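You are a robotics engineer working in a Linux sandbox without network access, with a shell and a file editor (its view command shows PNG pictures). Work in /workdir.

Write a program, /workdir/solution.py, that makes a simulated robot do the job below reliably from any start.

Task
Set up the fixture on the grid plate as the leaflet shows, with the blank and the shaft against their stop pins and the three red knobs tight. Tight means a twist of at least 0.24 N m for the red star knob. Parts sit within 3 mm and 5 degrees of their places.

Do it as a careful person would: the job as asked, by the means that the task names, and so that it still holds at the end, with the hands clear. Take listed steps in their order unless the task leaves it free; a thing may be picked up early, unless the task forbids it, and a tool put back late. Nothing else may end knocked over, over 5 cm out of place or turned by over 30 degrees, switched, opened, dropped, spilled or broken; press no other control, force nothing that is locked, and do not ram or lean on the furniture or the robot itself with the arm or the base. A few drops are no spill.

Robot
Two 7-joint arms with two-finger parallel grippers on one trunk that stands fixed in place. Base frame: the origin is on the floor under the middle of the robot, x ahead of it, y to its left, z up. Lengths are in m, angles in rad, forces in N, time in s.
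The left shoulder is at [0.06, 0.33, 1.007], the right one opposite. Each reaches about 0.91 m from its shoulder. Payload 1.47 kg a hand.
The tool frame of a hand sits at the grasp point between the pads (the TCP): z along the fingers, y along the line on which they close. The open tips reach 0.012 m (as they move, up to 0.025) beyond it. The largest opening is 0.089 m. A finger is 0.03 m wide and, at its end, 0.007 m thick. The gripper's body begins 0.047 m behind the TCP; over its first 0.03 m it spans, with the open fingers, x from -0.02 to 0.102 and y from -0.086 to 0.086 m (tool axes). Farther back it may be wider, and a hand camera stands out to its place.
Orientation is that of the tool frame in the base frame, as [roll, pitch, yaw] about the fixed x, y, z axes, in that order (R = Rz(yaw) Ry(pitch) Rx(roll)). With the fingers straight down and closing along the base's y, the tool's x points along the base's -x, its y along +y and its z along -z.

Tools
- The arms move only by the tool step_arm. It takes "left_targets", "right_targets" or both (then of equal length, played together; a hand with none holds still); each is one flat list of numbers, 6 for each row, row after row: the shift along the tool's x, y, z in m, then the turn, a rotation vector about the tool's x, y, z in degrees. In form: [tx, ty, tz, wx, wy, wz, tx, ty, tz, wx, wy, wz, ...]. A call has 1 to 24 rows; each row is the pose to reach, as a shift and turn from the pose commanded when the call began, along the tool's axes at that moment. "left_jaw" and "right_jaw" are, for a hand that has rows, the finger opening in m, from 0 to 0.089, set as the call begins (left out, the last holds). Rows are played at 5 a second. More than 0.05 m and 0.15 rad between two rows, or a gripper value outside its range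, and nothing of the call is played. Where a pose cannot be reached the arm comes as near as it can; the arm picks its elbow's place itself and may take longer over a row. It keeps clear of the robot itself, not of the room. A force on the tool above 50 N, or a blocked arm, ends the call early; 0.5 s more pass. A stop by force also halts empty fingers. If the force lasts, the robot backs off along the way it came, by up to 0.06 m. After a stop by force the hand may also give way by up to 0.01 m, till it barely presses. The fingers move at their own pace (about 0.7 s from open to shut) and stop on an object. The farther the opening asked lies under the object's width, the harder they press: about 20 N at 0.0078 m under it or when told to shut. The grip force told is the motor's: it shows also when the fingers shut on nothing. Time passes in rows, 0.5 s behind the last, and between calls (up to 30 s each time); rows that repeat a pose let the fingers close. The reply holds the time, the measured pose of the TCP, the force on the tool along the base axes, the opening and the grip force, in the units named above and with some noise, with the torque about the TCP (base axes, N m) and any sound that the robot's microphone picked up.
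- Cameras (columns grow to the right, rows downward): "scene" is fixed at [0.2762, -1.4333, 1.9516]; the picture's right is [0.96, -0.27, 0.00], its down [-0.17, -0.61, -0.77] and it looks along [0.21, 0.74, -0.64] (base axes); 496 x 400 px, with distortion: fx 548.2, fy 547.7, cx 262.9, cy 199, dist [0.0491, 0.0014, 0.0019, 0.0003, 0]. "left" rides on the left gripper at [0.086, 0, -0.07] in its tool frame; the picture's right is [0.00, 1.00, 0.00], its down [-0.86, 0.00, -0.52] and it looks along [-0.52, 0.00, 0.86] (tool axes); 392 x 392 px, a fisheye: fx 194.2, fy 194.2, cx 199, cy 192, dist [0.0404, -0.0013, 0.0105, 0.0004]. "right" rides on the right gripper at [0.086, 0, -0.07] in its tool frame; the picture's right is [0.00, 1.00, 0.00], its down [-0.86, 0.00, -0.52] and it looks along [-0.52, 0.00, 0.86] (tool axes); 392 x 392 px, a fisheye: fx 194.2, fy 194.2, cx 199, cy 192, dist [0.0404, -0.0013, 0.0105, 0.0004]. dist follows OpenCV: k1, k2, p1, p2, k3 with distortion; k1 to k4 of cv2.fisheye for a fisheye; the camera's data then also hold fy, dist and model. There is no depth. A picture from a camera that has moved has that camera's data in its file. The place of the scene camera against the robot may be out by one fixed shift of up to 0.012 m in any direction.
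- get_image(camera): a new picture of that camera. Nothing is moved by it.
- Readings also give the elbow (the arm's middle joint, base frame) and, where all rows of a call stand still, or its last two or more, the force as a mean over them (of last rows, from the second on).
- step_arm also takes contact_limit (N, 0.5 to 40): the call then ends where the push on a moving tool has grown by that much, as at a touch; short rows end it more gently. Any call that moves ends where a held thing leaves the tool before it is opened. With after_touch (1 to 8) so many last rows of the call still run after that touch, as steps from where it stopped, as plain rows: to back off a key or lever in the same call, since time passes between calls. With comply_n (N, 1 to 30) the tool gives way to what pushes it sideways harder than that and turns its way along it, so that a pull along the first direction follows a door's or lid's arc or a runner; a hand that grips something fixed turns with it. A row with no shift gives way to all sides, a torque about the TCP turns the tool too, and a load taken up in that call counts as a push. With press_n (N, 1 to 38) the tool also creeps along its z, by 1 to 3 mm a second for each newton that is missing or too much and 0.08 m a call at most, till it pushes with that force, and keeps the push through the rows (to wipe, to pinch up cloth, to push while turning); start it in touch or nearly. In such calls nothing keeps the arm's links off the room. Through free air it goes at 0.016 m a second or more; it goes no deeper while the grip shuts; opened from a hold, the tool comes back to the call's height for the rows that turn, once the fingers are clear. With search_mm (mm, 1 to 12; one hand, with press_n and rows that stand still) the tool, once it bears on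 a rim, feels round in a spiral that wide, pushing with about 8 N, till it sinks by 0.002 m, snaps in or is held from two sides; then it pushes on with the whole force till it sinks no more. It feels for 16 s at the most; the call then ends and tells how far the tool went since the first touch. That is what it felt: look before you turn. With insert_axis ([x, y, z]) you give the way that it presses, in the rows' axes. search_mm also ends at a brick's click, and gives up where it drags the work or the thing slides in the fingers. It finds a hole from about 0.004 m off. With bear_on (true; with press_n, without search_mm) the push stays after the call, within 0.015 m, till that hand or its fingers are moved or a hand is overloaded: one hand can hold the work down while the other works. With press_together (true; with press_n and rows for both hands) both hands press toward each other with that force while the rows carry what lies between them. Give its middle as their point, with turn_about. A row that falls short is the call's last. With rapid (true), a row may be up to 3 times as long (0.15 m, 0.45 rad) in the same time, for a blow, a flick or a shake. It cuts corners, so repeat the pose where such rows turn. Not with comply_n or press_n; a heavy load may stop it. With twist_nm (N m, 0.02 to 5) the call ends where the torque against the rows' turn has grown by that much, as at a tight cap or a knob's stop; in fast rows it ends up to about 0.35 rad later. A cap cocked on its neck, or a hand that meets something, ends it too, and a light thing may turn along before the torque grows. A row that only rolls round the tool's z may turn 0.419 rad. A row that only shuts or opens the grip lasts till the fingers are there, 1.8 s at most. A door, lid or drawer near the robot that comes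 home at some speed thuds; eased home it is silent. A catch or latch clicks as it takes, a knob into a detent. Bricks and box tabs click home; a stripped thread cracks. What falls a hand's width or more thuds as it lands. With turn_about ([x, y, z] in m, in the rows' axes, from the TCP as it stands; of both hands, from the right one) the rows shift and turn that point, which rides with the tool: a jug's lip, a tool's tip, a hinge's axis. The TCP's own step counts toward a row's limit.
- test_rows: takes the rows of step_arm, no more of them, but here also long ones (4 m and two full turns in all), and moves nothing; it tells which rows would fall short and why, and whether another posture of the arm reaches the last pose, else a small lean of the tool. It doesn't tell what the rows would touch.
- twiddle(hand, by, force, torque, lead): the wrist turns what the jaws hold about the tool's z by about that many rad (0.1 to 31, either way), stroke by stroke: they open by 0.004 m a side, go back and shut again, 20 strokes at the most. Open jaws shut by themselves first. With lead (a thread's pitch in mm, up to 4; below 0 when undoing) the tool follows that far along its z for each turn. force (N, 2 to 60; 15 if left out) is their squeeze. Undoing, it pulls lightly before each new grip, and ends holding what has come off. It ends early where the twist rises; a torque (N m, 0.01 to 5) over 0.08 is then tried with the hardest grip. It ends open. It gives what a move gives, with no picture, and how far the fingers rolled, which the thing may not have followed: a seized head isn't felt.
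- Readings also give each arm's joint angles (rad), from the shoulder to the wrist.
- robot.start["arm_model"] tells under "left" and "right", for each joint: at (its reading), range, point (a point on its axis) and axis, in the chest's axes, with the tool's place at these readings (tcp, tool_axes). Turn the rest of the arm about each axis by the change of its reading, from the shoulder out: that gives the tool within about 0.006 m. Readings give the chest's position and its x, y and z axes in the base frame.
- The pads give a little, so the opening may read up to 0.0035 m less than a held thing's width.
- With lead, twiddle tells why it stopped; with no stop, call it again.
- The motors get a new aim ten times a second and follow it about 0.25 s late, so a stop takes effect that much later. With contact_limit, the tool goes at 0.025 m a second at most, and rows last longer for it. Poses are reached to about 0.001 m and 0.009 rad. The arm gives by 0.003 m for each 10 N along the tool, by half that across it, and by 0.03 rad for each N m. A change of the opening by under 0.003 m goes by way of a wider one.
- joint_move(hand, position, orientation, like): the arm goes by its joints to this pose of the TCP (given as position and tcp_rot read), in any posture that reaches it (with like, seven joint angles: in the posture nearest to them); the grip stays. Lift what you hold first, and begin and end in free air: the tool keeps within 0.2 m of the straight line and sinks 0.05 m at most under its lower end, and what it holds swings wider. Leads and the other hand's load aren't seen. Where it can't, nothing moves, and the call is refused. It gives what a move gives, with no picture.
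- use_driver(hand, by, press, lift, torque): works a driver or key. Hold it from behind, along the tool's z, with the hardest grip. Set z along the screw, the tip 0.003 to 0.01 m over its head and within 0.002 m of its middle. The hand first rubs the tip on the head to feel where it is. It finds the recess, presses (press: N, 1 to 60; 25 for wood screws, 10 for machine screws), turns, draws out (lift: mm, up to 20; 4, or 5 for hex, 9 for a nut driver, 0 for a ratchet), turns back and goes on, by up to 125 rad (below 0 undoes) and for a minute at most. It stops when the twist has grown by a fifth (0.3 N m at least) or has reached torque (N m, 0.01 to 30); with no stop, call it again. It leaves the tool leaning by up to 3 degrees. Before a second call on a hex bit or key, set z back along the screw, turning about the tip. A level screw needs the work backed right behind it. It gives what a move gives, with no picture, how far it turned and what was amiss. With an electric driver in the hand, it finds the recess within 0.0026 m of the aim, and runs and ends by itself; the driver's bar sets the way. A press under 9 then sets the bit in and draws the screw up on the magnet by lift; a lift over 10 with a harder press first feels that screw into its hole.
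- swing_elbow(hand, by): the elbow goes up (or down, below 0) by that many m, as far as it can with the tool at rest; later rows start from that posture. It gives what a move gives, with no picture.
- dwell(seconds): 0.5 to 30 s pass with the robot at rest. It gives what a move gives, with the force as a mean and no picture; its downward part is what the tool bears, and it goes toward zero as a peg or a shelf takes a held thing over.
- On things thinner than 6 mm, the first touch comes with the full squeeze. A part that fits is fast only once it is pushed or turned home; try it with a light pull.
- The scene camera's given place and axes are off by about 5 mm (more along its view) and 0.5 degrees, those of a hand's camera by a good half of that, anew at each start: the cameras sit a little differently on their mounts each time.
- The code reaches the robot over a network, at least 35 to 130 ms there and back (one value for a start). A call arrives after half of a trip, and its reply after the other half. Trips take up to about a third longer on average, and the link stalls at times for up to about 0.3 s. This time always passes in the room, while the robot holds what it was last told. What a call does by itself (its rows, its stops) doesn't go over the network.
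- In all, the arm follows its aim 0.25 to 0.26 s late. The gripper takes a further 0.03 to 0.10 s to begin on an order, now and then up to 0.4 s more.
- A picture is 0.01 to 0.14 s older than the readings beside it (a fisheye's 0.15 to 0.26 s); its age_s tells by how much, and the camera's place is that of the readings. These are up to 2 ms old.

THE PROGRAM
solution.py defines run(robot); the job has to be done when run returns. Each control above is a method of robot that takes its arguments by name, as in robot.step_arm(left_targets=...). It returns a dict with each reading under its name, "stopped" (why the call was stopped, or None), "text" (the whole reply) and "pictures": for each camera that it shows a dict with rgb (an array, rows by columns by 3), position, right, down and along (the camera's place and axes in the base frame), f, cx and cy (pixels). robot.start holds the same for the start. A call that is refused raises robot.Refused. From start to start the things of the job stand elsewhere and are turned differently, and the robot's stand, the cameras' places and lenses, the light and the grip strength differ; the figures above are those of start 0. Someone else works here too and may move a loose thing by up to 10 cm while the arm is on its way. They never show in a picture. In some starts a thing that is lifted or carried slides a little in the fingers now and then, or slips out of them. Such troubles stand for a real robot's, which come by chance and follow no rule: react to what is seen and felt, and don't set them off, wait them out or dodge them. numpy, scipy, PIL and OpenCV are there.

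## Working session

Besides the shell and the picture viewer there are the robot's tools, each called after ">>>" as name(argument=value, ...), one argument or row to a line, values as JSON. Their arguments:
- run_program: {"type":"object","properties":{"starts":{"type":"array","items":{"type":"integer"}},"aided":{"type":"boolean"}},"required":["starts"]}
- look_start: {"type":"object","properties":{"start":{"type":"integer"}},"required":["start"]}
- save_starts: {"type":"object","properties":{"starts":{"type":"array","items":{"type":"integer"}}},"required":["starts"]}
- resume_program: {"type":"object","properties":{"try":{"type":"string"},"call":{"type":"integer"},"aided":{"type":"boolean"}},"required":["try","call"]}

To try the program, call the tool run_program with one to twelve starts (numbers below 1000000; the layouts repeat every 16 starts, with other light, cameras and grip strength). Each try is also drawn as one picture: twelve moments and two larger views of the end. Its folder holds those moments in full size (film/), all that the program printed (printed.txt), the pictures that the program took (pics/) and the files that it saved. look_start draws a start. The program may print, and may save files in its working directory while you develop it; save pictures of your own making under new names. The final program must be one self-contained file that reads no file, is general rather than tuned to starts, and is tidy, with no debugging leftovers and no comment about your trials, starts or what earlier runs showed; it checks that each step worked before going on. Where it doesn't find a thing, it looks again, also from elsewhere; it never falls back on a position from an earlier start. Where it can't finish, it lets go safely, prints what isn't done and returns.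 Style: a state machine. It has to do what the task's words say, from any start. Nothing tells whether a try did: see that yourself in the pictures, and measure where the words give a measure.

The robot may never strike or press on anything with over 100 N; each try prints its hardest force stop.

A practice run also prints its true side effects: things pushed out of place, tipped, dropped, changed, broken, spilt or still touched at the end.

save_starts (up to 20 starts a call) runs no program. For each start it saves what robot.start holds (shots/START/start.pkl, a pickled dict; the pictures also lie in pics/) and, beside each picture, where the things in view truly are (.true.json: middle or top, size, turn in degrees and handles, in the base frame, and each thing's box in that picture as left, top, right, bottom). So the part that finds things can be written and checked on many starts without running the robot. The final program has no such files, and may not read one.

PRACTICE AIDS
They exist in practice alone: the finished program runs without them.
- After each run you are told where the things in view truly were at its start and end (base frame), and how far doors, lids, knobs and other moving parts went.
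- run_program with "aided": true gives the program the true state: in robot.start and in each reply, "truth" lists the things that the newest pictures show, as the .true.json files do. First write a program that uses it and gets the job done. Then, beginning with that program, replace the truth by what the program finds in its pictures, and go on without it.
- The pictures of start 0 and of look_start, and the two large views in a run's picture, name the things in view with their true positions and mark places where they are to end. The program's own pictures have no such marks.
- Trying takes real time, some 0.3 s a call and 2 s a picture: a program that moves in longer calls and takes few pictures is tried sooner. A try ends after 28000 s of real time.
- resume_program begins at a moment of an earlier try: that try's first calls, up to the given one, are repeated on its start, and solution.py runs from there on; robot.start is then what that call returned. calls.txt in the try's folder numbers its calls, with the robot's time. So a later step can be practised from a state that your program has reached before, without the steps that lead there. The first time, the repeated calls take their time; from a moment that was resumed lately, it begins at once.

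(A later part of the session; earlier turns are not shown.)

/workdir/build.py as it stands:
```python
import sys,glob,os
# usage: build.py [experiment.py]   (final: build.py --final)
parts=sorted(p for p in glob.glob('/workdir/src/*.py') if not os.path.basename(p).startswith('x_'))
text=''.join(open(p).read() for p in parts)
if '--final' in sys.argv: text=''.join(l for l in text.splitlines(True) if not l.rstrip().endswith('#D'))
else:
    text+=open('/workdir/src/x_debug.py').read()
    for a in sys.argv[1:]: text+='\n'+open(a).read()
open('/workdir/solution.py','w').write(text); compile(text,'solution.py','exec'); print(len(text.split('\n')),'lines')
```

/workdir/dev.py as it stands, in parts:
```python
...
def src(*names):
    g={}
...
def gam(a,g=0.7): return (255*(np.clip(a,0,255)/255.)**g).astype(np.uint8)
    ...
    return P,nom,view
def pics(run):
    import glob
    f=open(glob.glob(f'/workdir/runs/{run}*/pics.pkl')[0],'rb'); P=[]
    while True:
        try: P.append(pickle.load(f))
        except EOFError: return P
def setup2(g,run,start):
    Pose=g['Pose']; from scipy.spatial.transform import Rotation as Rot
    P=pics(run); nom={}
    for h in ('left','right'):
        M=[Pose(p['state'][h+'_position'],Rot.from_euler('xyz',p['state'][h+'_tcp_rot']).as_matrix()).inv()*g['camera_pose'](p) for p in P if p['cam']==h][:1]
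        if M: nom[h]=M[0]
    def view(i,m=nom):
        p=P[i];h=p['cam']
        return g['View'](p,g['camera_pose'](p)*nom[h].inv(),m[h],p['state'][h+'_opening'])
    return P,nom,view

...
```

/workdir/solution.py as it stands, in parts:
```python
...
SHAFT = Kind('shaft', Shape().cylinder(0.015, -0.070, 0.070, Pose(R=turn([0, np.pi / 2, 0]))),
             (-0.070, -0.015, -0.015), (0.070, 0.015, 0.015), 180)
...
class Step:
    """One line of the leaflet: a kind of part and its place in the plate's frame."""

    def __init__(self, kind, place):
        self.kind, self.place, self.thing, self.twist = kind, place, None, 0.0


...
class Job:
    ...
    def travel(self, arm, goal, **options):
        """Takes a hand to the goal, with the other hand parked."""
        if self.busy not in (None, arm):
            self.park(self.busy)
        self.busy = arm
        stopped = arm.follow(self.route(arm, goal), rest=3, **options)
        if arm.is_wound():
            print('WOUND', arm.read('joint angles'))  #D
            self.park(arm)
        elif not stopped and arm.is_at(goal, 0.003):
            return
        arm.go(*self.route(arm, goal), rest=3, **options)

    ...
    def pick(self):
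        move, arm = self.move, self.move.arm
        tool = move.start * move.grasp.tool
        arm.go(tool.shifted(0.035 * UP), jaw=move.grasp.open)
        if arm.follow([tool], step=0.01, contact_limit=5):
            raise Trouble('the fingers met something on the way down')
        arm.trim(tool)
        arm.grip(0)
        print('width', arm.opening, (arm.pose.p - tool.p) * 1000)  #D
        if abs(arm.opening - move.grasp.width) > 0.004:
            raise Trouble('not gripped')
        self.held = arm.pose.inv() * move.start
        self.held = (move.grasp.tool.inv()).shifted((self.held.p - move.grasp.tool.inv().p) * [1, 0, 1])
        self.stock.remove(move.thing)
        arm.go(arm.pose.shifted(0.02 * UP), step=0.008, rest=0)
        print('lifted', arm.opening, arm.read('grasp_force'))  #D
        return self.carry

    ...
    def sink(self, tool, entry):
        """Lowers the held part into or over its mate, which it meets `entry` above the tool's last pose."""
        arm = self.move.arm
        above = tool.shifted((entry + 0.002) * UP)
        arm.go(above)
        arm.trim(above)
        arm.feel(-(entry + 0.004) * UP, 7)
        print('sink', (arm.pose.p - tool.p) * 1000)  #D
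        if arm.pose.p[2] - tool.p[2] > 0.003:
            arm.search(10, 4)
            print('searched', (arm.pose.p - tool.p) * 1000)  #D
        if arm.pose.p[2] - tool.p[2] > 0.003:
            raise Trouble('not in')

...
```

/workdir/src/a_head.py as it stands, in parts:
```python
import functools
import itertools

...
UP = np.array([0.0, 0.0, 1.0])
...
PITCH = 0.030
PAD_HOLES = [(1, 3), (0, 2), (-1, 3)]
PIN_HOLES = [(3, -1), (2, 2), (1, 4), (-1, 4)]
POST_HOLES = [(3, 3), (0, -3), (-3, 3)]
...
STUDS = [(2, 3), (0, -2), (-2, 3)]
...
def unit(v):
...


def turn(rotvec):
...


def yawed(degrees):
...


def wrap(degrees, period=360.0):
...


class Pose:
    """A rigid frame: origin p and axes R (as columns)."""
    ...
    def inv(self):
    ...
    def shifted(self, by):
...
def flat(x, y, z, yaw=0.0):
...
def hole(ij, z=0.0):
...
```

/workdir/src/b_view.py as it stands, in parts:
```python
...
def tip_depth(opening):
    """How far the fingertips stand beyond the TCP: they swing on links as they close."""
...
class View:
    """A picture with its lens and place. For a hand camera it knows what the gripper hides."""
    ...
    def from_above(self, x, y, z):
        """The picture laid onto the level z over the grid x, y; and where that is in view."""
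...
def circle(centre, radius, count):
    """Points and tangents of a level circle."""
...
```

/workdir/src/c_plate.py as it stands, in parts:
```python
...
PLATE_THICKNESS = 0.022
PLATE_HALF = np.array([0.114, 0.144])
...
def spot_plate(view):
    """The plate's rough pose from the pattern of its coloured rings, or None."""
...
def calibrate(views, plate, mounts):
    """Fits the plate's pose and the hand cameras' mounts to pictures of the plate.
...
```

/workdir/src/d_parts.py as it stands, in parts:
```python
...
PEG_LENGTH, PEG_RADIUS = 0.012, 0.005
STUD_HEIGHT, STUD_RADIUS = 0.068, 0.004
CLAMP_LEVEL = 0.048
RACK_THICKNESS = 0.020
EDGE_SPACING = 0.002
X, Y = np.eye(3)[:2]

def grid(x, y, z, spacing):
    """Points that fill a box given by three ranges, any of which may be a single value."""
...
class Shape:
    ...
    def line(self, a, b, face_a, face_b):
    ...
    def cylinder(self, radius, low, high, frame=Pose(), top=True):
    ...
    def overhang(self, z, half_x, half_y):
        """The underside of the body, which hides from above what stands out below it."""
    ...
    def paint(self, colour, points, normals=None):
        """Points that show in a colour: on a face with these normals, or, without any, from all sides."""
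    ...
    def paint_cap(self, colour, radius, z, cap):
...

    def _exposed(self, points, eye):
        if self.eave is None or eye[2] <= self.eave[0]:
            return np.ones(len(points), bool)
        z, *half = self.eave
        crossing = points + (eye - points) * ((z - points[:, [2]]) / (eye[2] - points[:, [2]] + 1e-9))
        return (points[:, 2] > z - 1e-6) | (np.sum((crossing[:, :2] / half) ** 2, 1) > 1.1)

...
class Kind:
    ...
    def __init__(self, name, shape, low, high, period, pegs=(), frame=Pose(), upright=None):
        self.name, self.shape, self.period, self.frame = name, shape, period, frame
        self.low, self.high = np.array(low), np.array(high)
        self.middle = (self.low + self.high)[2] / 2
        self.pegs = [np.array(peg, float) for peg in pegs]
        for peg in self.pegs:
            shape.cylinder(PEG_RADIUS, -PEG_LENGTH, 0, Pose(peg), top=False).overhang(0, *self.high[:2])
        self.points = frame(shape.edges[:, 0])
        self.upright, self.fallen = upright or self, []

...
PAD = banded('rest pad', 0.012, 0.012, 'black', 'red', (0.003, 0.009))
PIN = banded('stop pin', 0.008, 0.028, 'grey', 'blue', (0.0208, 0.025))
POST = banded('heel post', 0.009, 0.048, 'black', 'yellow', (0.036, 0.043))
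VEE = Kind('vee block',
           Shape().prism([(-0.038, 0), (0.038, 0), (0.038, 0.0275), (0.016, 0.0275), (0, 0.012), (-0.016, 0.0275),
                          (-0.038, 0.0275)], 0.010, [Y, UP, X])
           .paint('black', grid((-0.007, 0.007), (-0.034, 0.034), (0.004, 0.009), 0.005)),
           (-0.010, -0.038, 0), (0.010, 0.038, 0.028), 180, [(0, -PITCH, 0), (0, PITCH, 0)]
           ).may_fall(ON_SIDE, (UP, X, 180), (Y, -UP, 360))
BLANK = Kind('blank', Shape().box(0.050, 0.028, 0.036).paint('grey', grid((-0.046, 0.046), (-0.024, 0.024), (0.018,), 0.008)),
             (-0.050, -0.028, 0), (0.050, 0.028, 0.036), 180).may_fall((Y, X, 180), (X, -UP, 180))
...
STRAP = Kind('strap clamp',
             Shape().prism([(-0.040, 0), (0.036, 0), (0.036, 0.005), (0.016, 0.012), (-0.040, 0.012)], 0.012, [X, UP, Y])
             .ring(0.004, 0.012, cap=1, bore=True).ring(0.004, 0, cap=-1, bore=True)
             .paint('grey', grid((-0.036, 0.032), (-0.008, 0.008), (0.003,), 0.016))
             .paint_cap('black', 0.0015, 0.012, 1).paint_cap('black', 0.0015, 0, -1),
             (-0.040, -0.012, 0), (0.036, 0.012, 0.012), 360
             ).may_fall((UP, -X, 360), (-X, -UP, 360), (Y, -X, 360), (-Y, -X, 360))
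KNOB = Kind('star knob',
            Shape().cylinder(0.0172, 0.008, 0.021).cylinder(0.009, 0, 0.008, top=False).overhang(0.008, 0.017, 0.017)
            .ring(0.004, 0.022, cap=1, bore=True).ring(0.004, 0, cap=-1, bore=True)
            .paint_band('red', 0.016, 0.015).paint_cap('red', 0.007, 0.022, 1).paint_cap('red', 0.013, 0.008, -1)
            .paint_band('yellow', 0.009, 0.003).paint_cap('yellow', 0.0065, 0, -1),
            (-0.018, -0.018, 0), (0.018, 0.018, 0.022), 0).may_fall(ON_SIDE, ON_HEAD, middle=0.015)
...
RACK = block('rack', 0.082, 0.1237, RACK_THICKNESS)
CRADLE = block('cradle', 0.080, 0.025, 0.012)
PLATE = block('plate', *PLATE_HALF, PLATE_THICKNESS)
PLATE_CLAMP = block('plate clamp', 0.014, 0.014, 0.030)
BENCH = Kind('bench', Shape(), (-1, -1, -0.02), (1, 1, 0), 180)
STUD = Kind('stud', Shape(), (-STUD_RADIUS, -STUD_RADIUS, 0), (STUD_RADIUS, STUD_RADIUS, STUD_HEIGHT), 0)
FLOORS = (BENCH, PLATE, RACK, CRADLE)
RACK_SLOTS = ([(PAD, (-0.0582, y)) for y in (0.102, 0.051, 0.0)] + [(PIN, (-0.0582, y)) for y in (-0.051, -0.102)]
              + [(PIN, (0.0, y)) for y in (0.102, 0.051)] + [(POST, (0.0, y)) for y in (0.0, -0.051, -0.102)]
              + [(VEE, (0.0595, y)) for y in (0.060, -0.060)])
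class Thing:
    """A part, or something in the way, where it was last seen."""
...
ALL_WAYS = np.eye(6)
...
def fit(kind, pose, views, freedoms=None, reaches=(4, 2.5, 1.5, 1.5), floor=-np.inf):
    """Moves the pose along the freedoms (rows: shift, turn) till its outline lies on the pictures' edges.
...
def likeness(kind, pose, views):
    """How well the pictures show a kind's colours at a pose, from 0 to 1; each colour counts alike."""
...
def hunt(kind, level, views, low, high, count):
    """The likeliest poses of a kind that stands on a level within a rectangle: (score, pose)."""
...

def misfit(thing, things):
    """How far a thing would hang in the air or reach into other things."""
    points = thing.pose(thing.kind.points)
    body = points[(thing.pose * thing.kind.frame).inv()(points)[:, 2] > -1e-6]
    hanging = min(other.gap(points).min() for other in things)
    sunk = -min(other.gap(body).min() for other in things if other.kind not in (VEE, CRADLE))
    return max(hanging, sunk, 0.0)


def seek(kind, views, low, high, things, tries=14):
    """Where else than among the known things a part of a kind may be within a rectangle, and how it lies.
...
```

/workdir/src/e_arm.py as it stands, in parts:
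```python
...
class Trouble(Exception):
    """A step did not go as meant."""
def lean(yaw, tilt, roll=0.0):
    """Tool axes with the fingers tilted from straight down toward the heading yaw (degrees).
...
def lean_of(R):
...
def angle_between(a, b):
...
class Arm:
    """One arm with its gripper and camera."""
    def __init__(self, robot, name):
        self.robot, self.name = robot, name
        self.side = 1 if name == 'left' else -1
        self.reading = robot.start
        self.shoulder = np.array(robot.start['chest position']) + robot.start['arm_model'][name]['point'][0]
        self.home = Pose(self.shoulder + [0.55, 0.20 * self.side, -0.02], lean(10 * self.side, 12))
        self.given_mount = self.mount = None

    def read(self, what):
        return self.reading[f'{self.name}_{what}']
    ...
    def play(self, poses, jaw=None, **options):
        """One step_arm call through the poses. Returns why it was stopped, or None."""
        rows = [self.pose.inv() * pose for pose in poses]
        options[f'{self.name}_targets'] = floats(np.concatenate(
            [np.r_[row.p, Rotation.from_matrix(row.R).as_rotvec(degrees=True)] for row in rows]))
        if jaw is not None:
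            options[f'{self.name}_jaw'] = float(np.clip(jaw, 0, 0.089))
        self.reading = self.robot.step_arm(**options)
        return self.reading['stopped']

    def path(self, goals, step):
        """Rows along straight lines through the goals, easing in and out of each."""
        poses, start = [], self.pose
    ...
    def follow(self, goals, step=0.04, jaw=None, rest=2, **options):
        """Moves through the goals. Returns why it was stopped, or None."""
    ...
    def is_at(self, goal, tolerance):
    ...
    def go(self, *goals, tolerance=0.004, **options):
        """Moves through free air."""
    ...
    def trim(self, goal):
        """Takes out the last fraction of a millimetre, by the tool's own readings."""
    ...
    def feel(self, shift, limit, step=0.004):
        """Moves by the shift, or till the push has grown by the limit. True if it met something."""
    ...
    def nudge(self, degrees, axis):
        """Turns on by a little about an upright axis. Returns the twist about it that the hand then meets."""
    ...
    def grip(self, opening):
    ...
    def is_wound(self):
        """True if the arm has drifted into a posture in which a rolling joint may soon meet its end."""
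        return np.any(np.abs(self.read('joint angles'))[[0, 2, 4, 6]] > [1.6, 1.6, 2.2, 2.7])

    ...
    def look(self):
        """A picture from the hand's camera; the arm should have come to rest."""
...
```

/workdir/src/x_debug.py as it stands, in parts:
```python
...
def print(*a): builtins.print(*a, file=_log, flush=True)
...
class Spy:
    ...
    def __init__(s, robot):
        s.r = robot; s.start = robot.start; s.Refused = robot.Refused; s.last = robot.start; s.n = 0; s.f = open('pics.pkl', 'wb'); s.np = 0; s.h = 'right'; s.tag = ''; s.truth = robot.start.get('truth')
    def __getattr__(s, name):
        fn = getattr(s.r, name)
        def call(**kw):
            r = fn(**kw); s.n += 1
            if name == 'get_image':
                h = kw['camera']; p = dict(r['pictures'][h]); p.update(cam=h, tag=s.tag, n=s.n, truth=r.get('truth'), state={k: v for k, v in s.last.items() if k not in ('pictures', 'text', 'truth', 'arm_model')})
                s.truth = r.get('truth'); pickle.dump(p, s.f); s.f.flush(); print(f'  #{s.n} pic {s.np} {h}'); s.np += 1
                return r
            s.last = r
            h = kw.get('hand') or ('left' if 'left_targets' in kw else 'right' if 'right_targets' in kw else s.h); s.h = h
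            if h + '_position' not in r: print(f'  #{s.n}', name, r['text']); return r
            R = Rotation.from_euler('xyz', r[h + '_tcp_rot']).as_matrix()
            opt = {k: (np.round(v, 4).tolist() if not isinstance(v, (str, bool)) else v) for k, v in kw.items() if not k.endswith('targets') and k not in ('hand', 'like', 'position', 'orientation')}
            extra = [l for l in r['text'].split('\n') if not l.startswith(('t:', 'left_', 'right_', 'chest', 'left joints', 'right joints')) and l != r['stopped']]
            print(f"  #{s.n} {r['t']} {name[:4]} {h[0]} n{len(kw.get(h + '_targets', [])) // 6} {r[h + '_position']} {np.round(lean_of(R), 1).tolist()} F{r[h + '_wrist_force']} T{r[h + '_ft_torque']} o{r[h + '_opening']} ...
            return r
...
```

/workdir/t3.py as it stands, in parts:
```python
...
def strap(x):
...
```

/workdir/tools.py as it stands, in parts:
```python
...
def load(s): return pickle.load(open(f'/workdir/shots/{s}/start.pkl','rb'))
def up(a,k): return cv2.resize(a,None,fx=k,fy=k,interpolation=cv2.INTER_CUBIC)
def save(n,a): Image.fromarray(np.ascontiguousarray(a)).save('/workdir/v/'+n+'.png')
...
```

View /workdir/v/a.png

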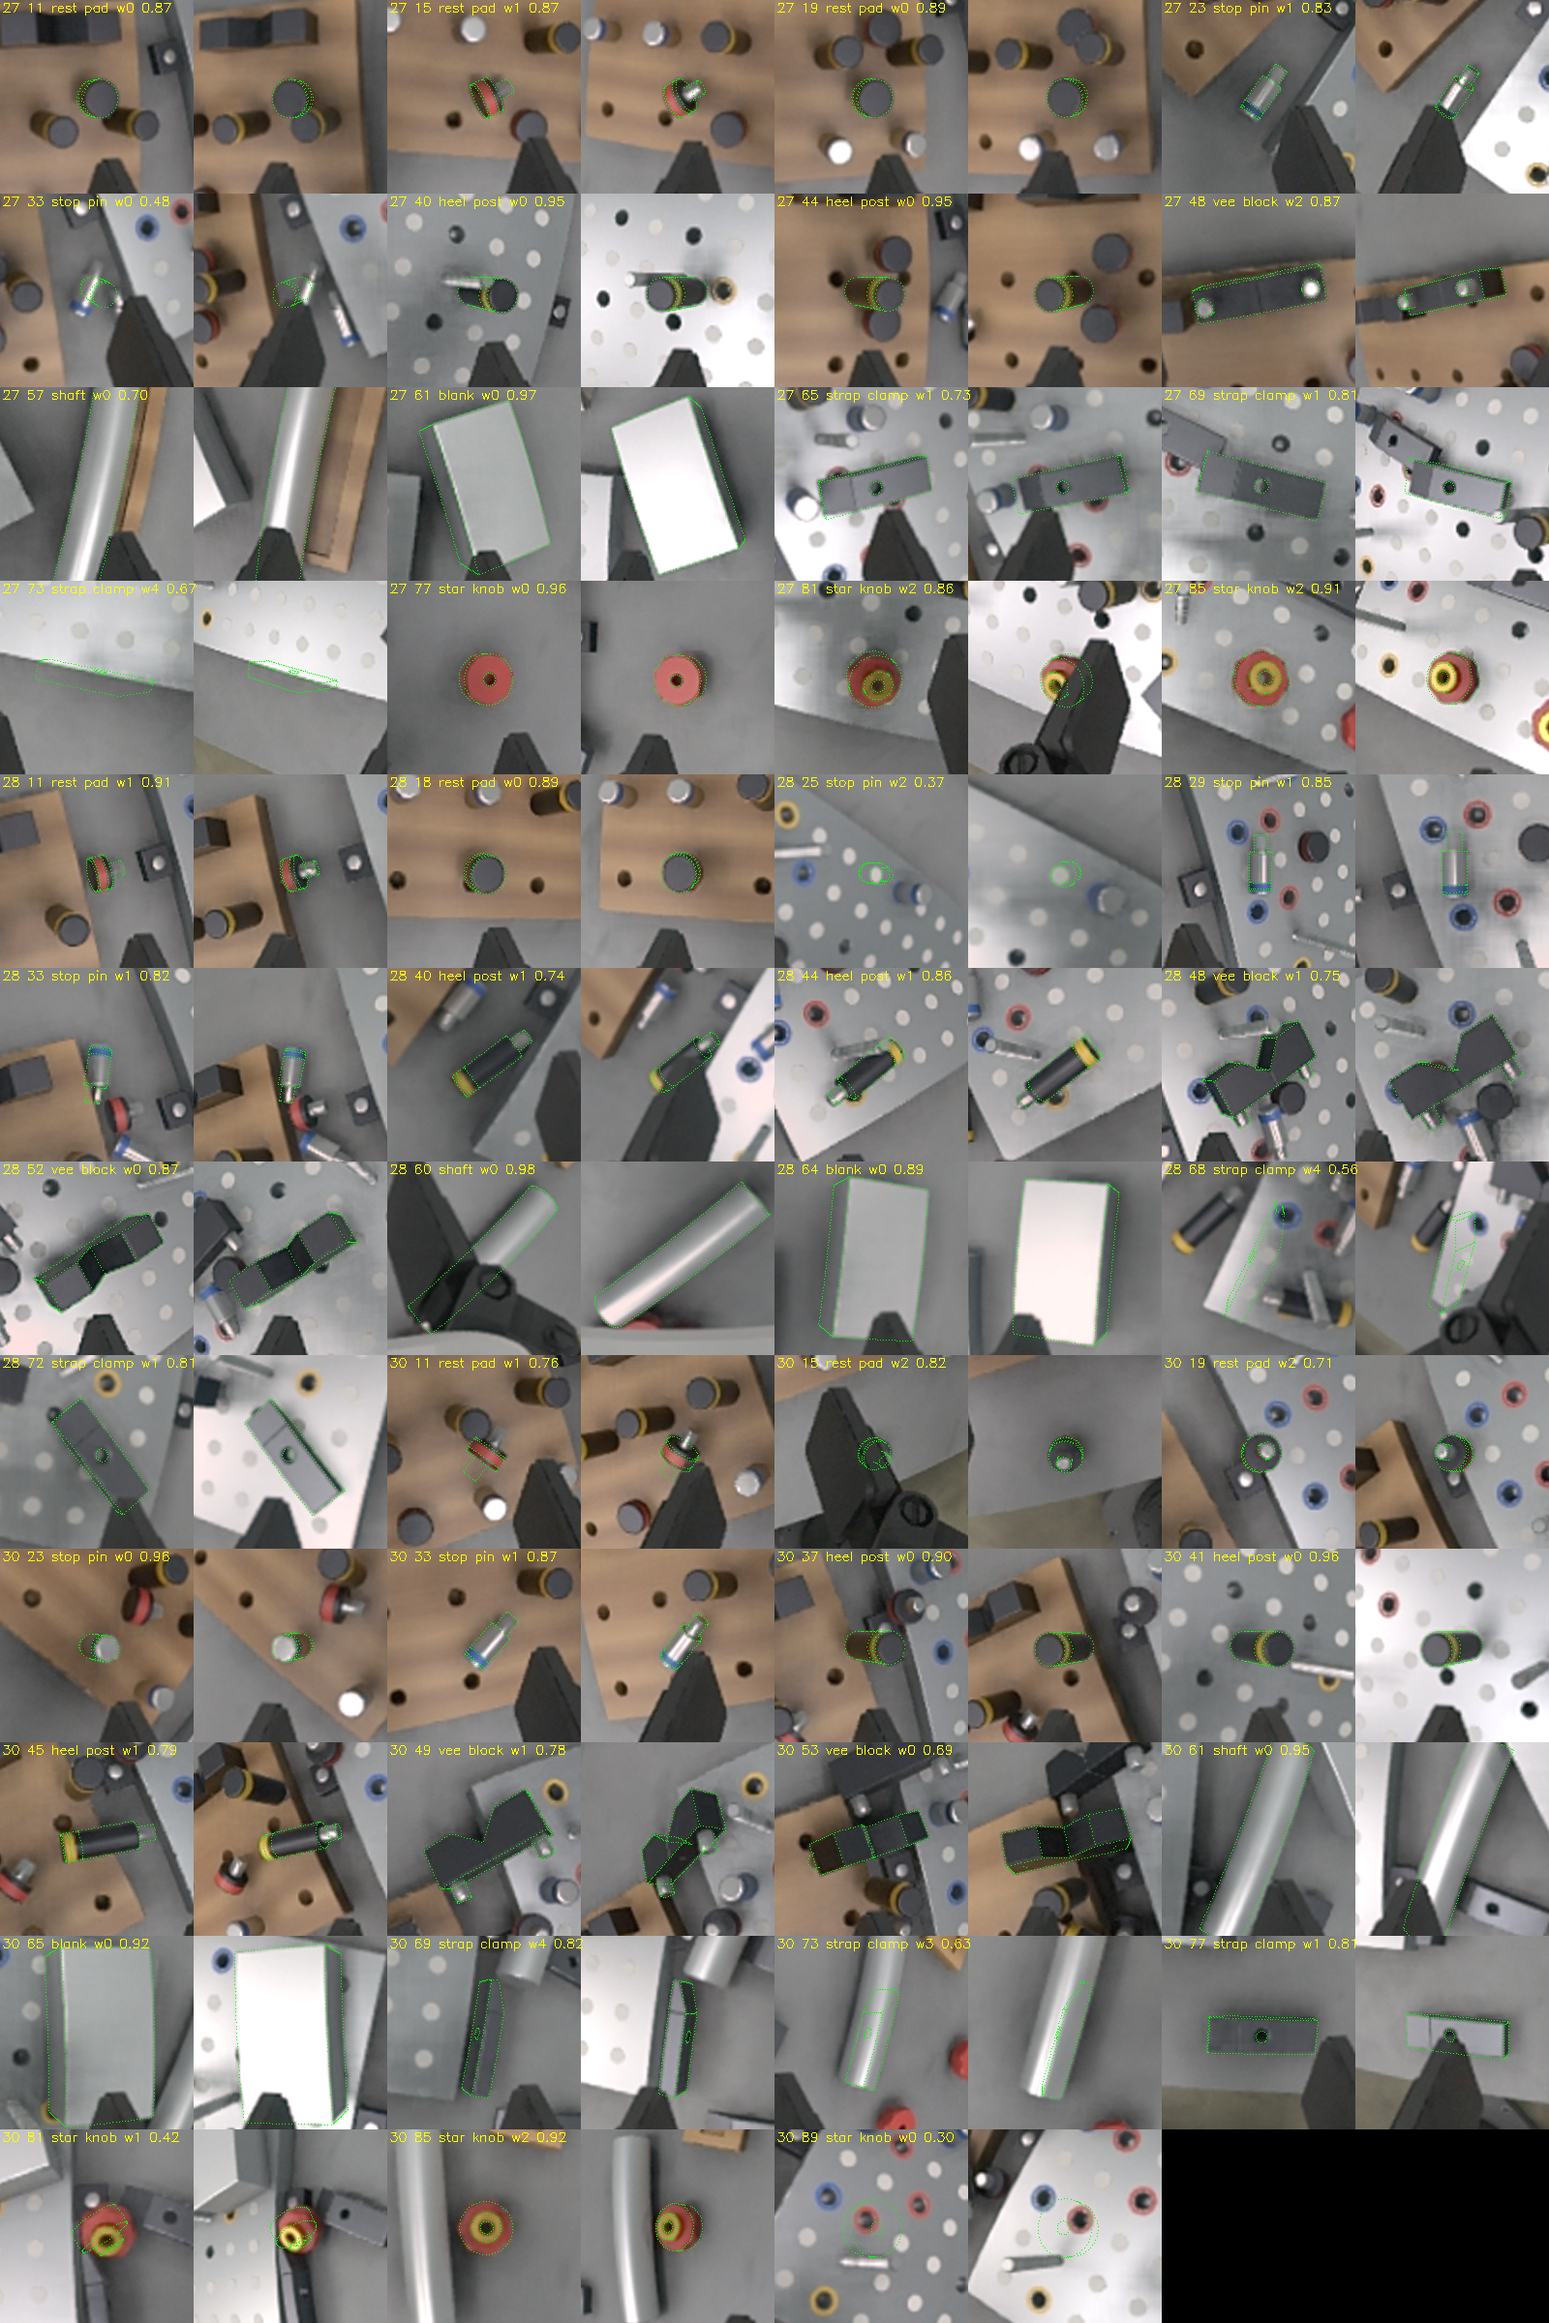

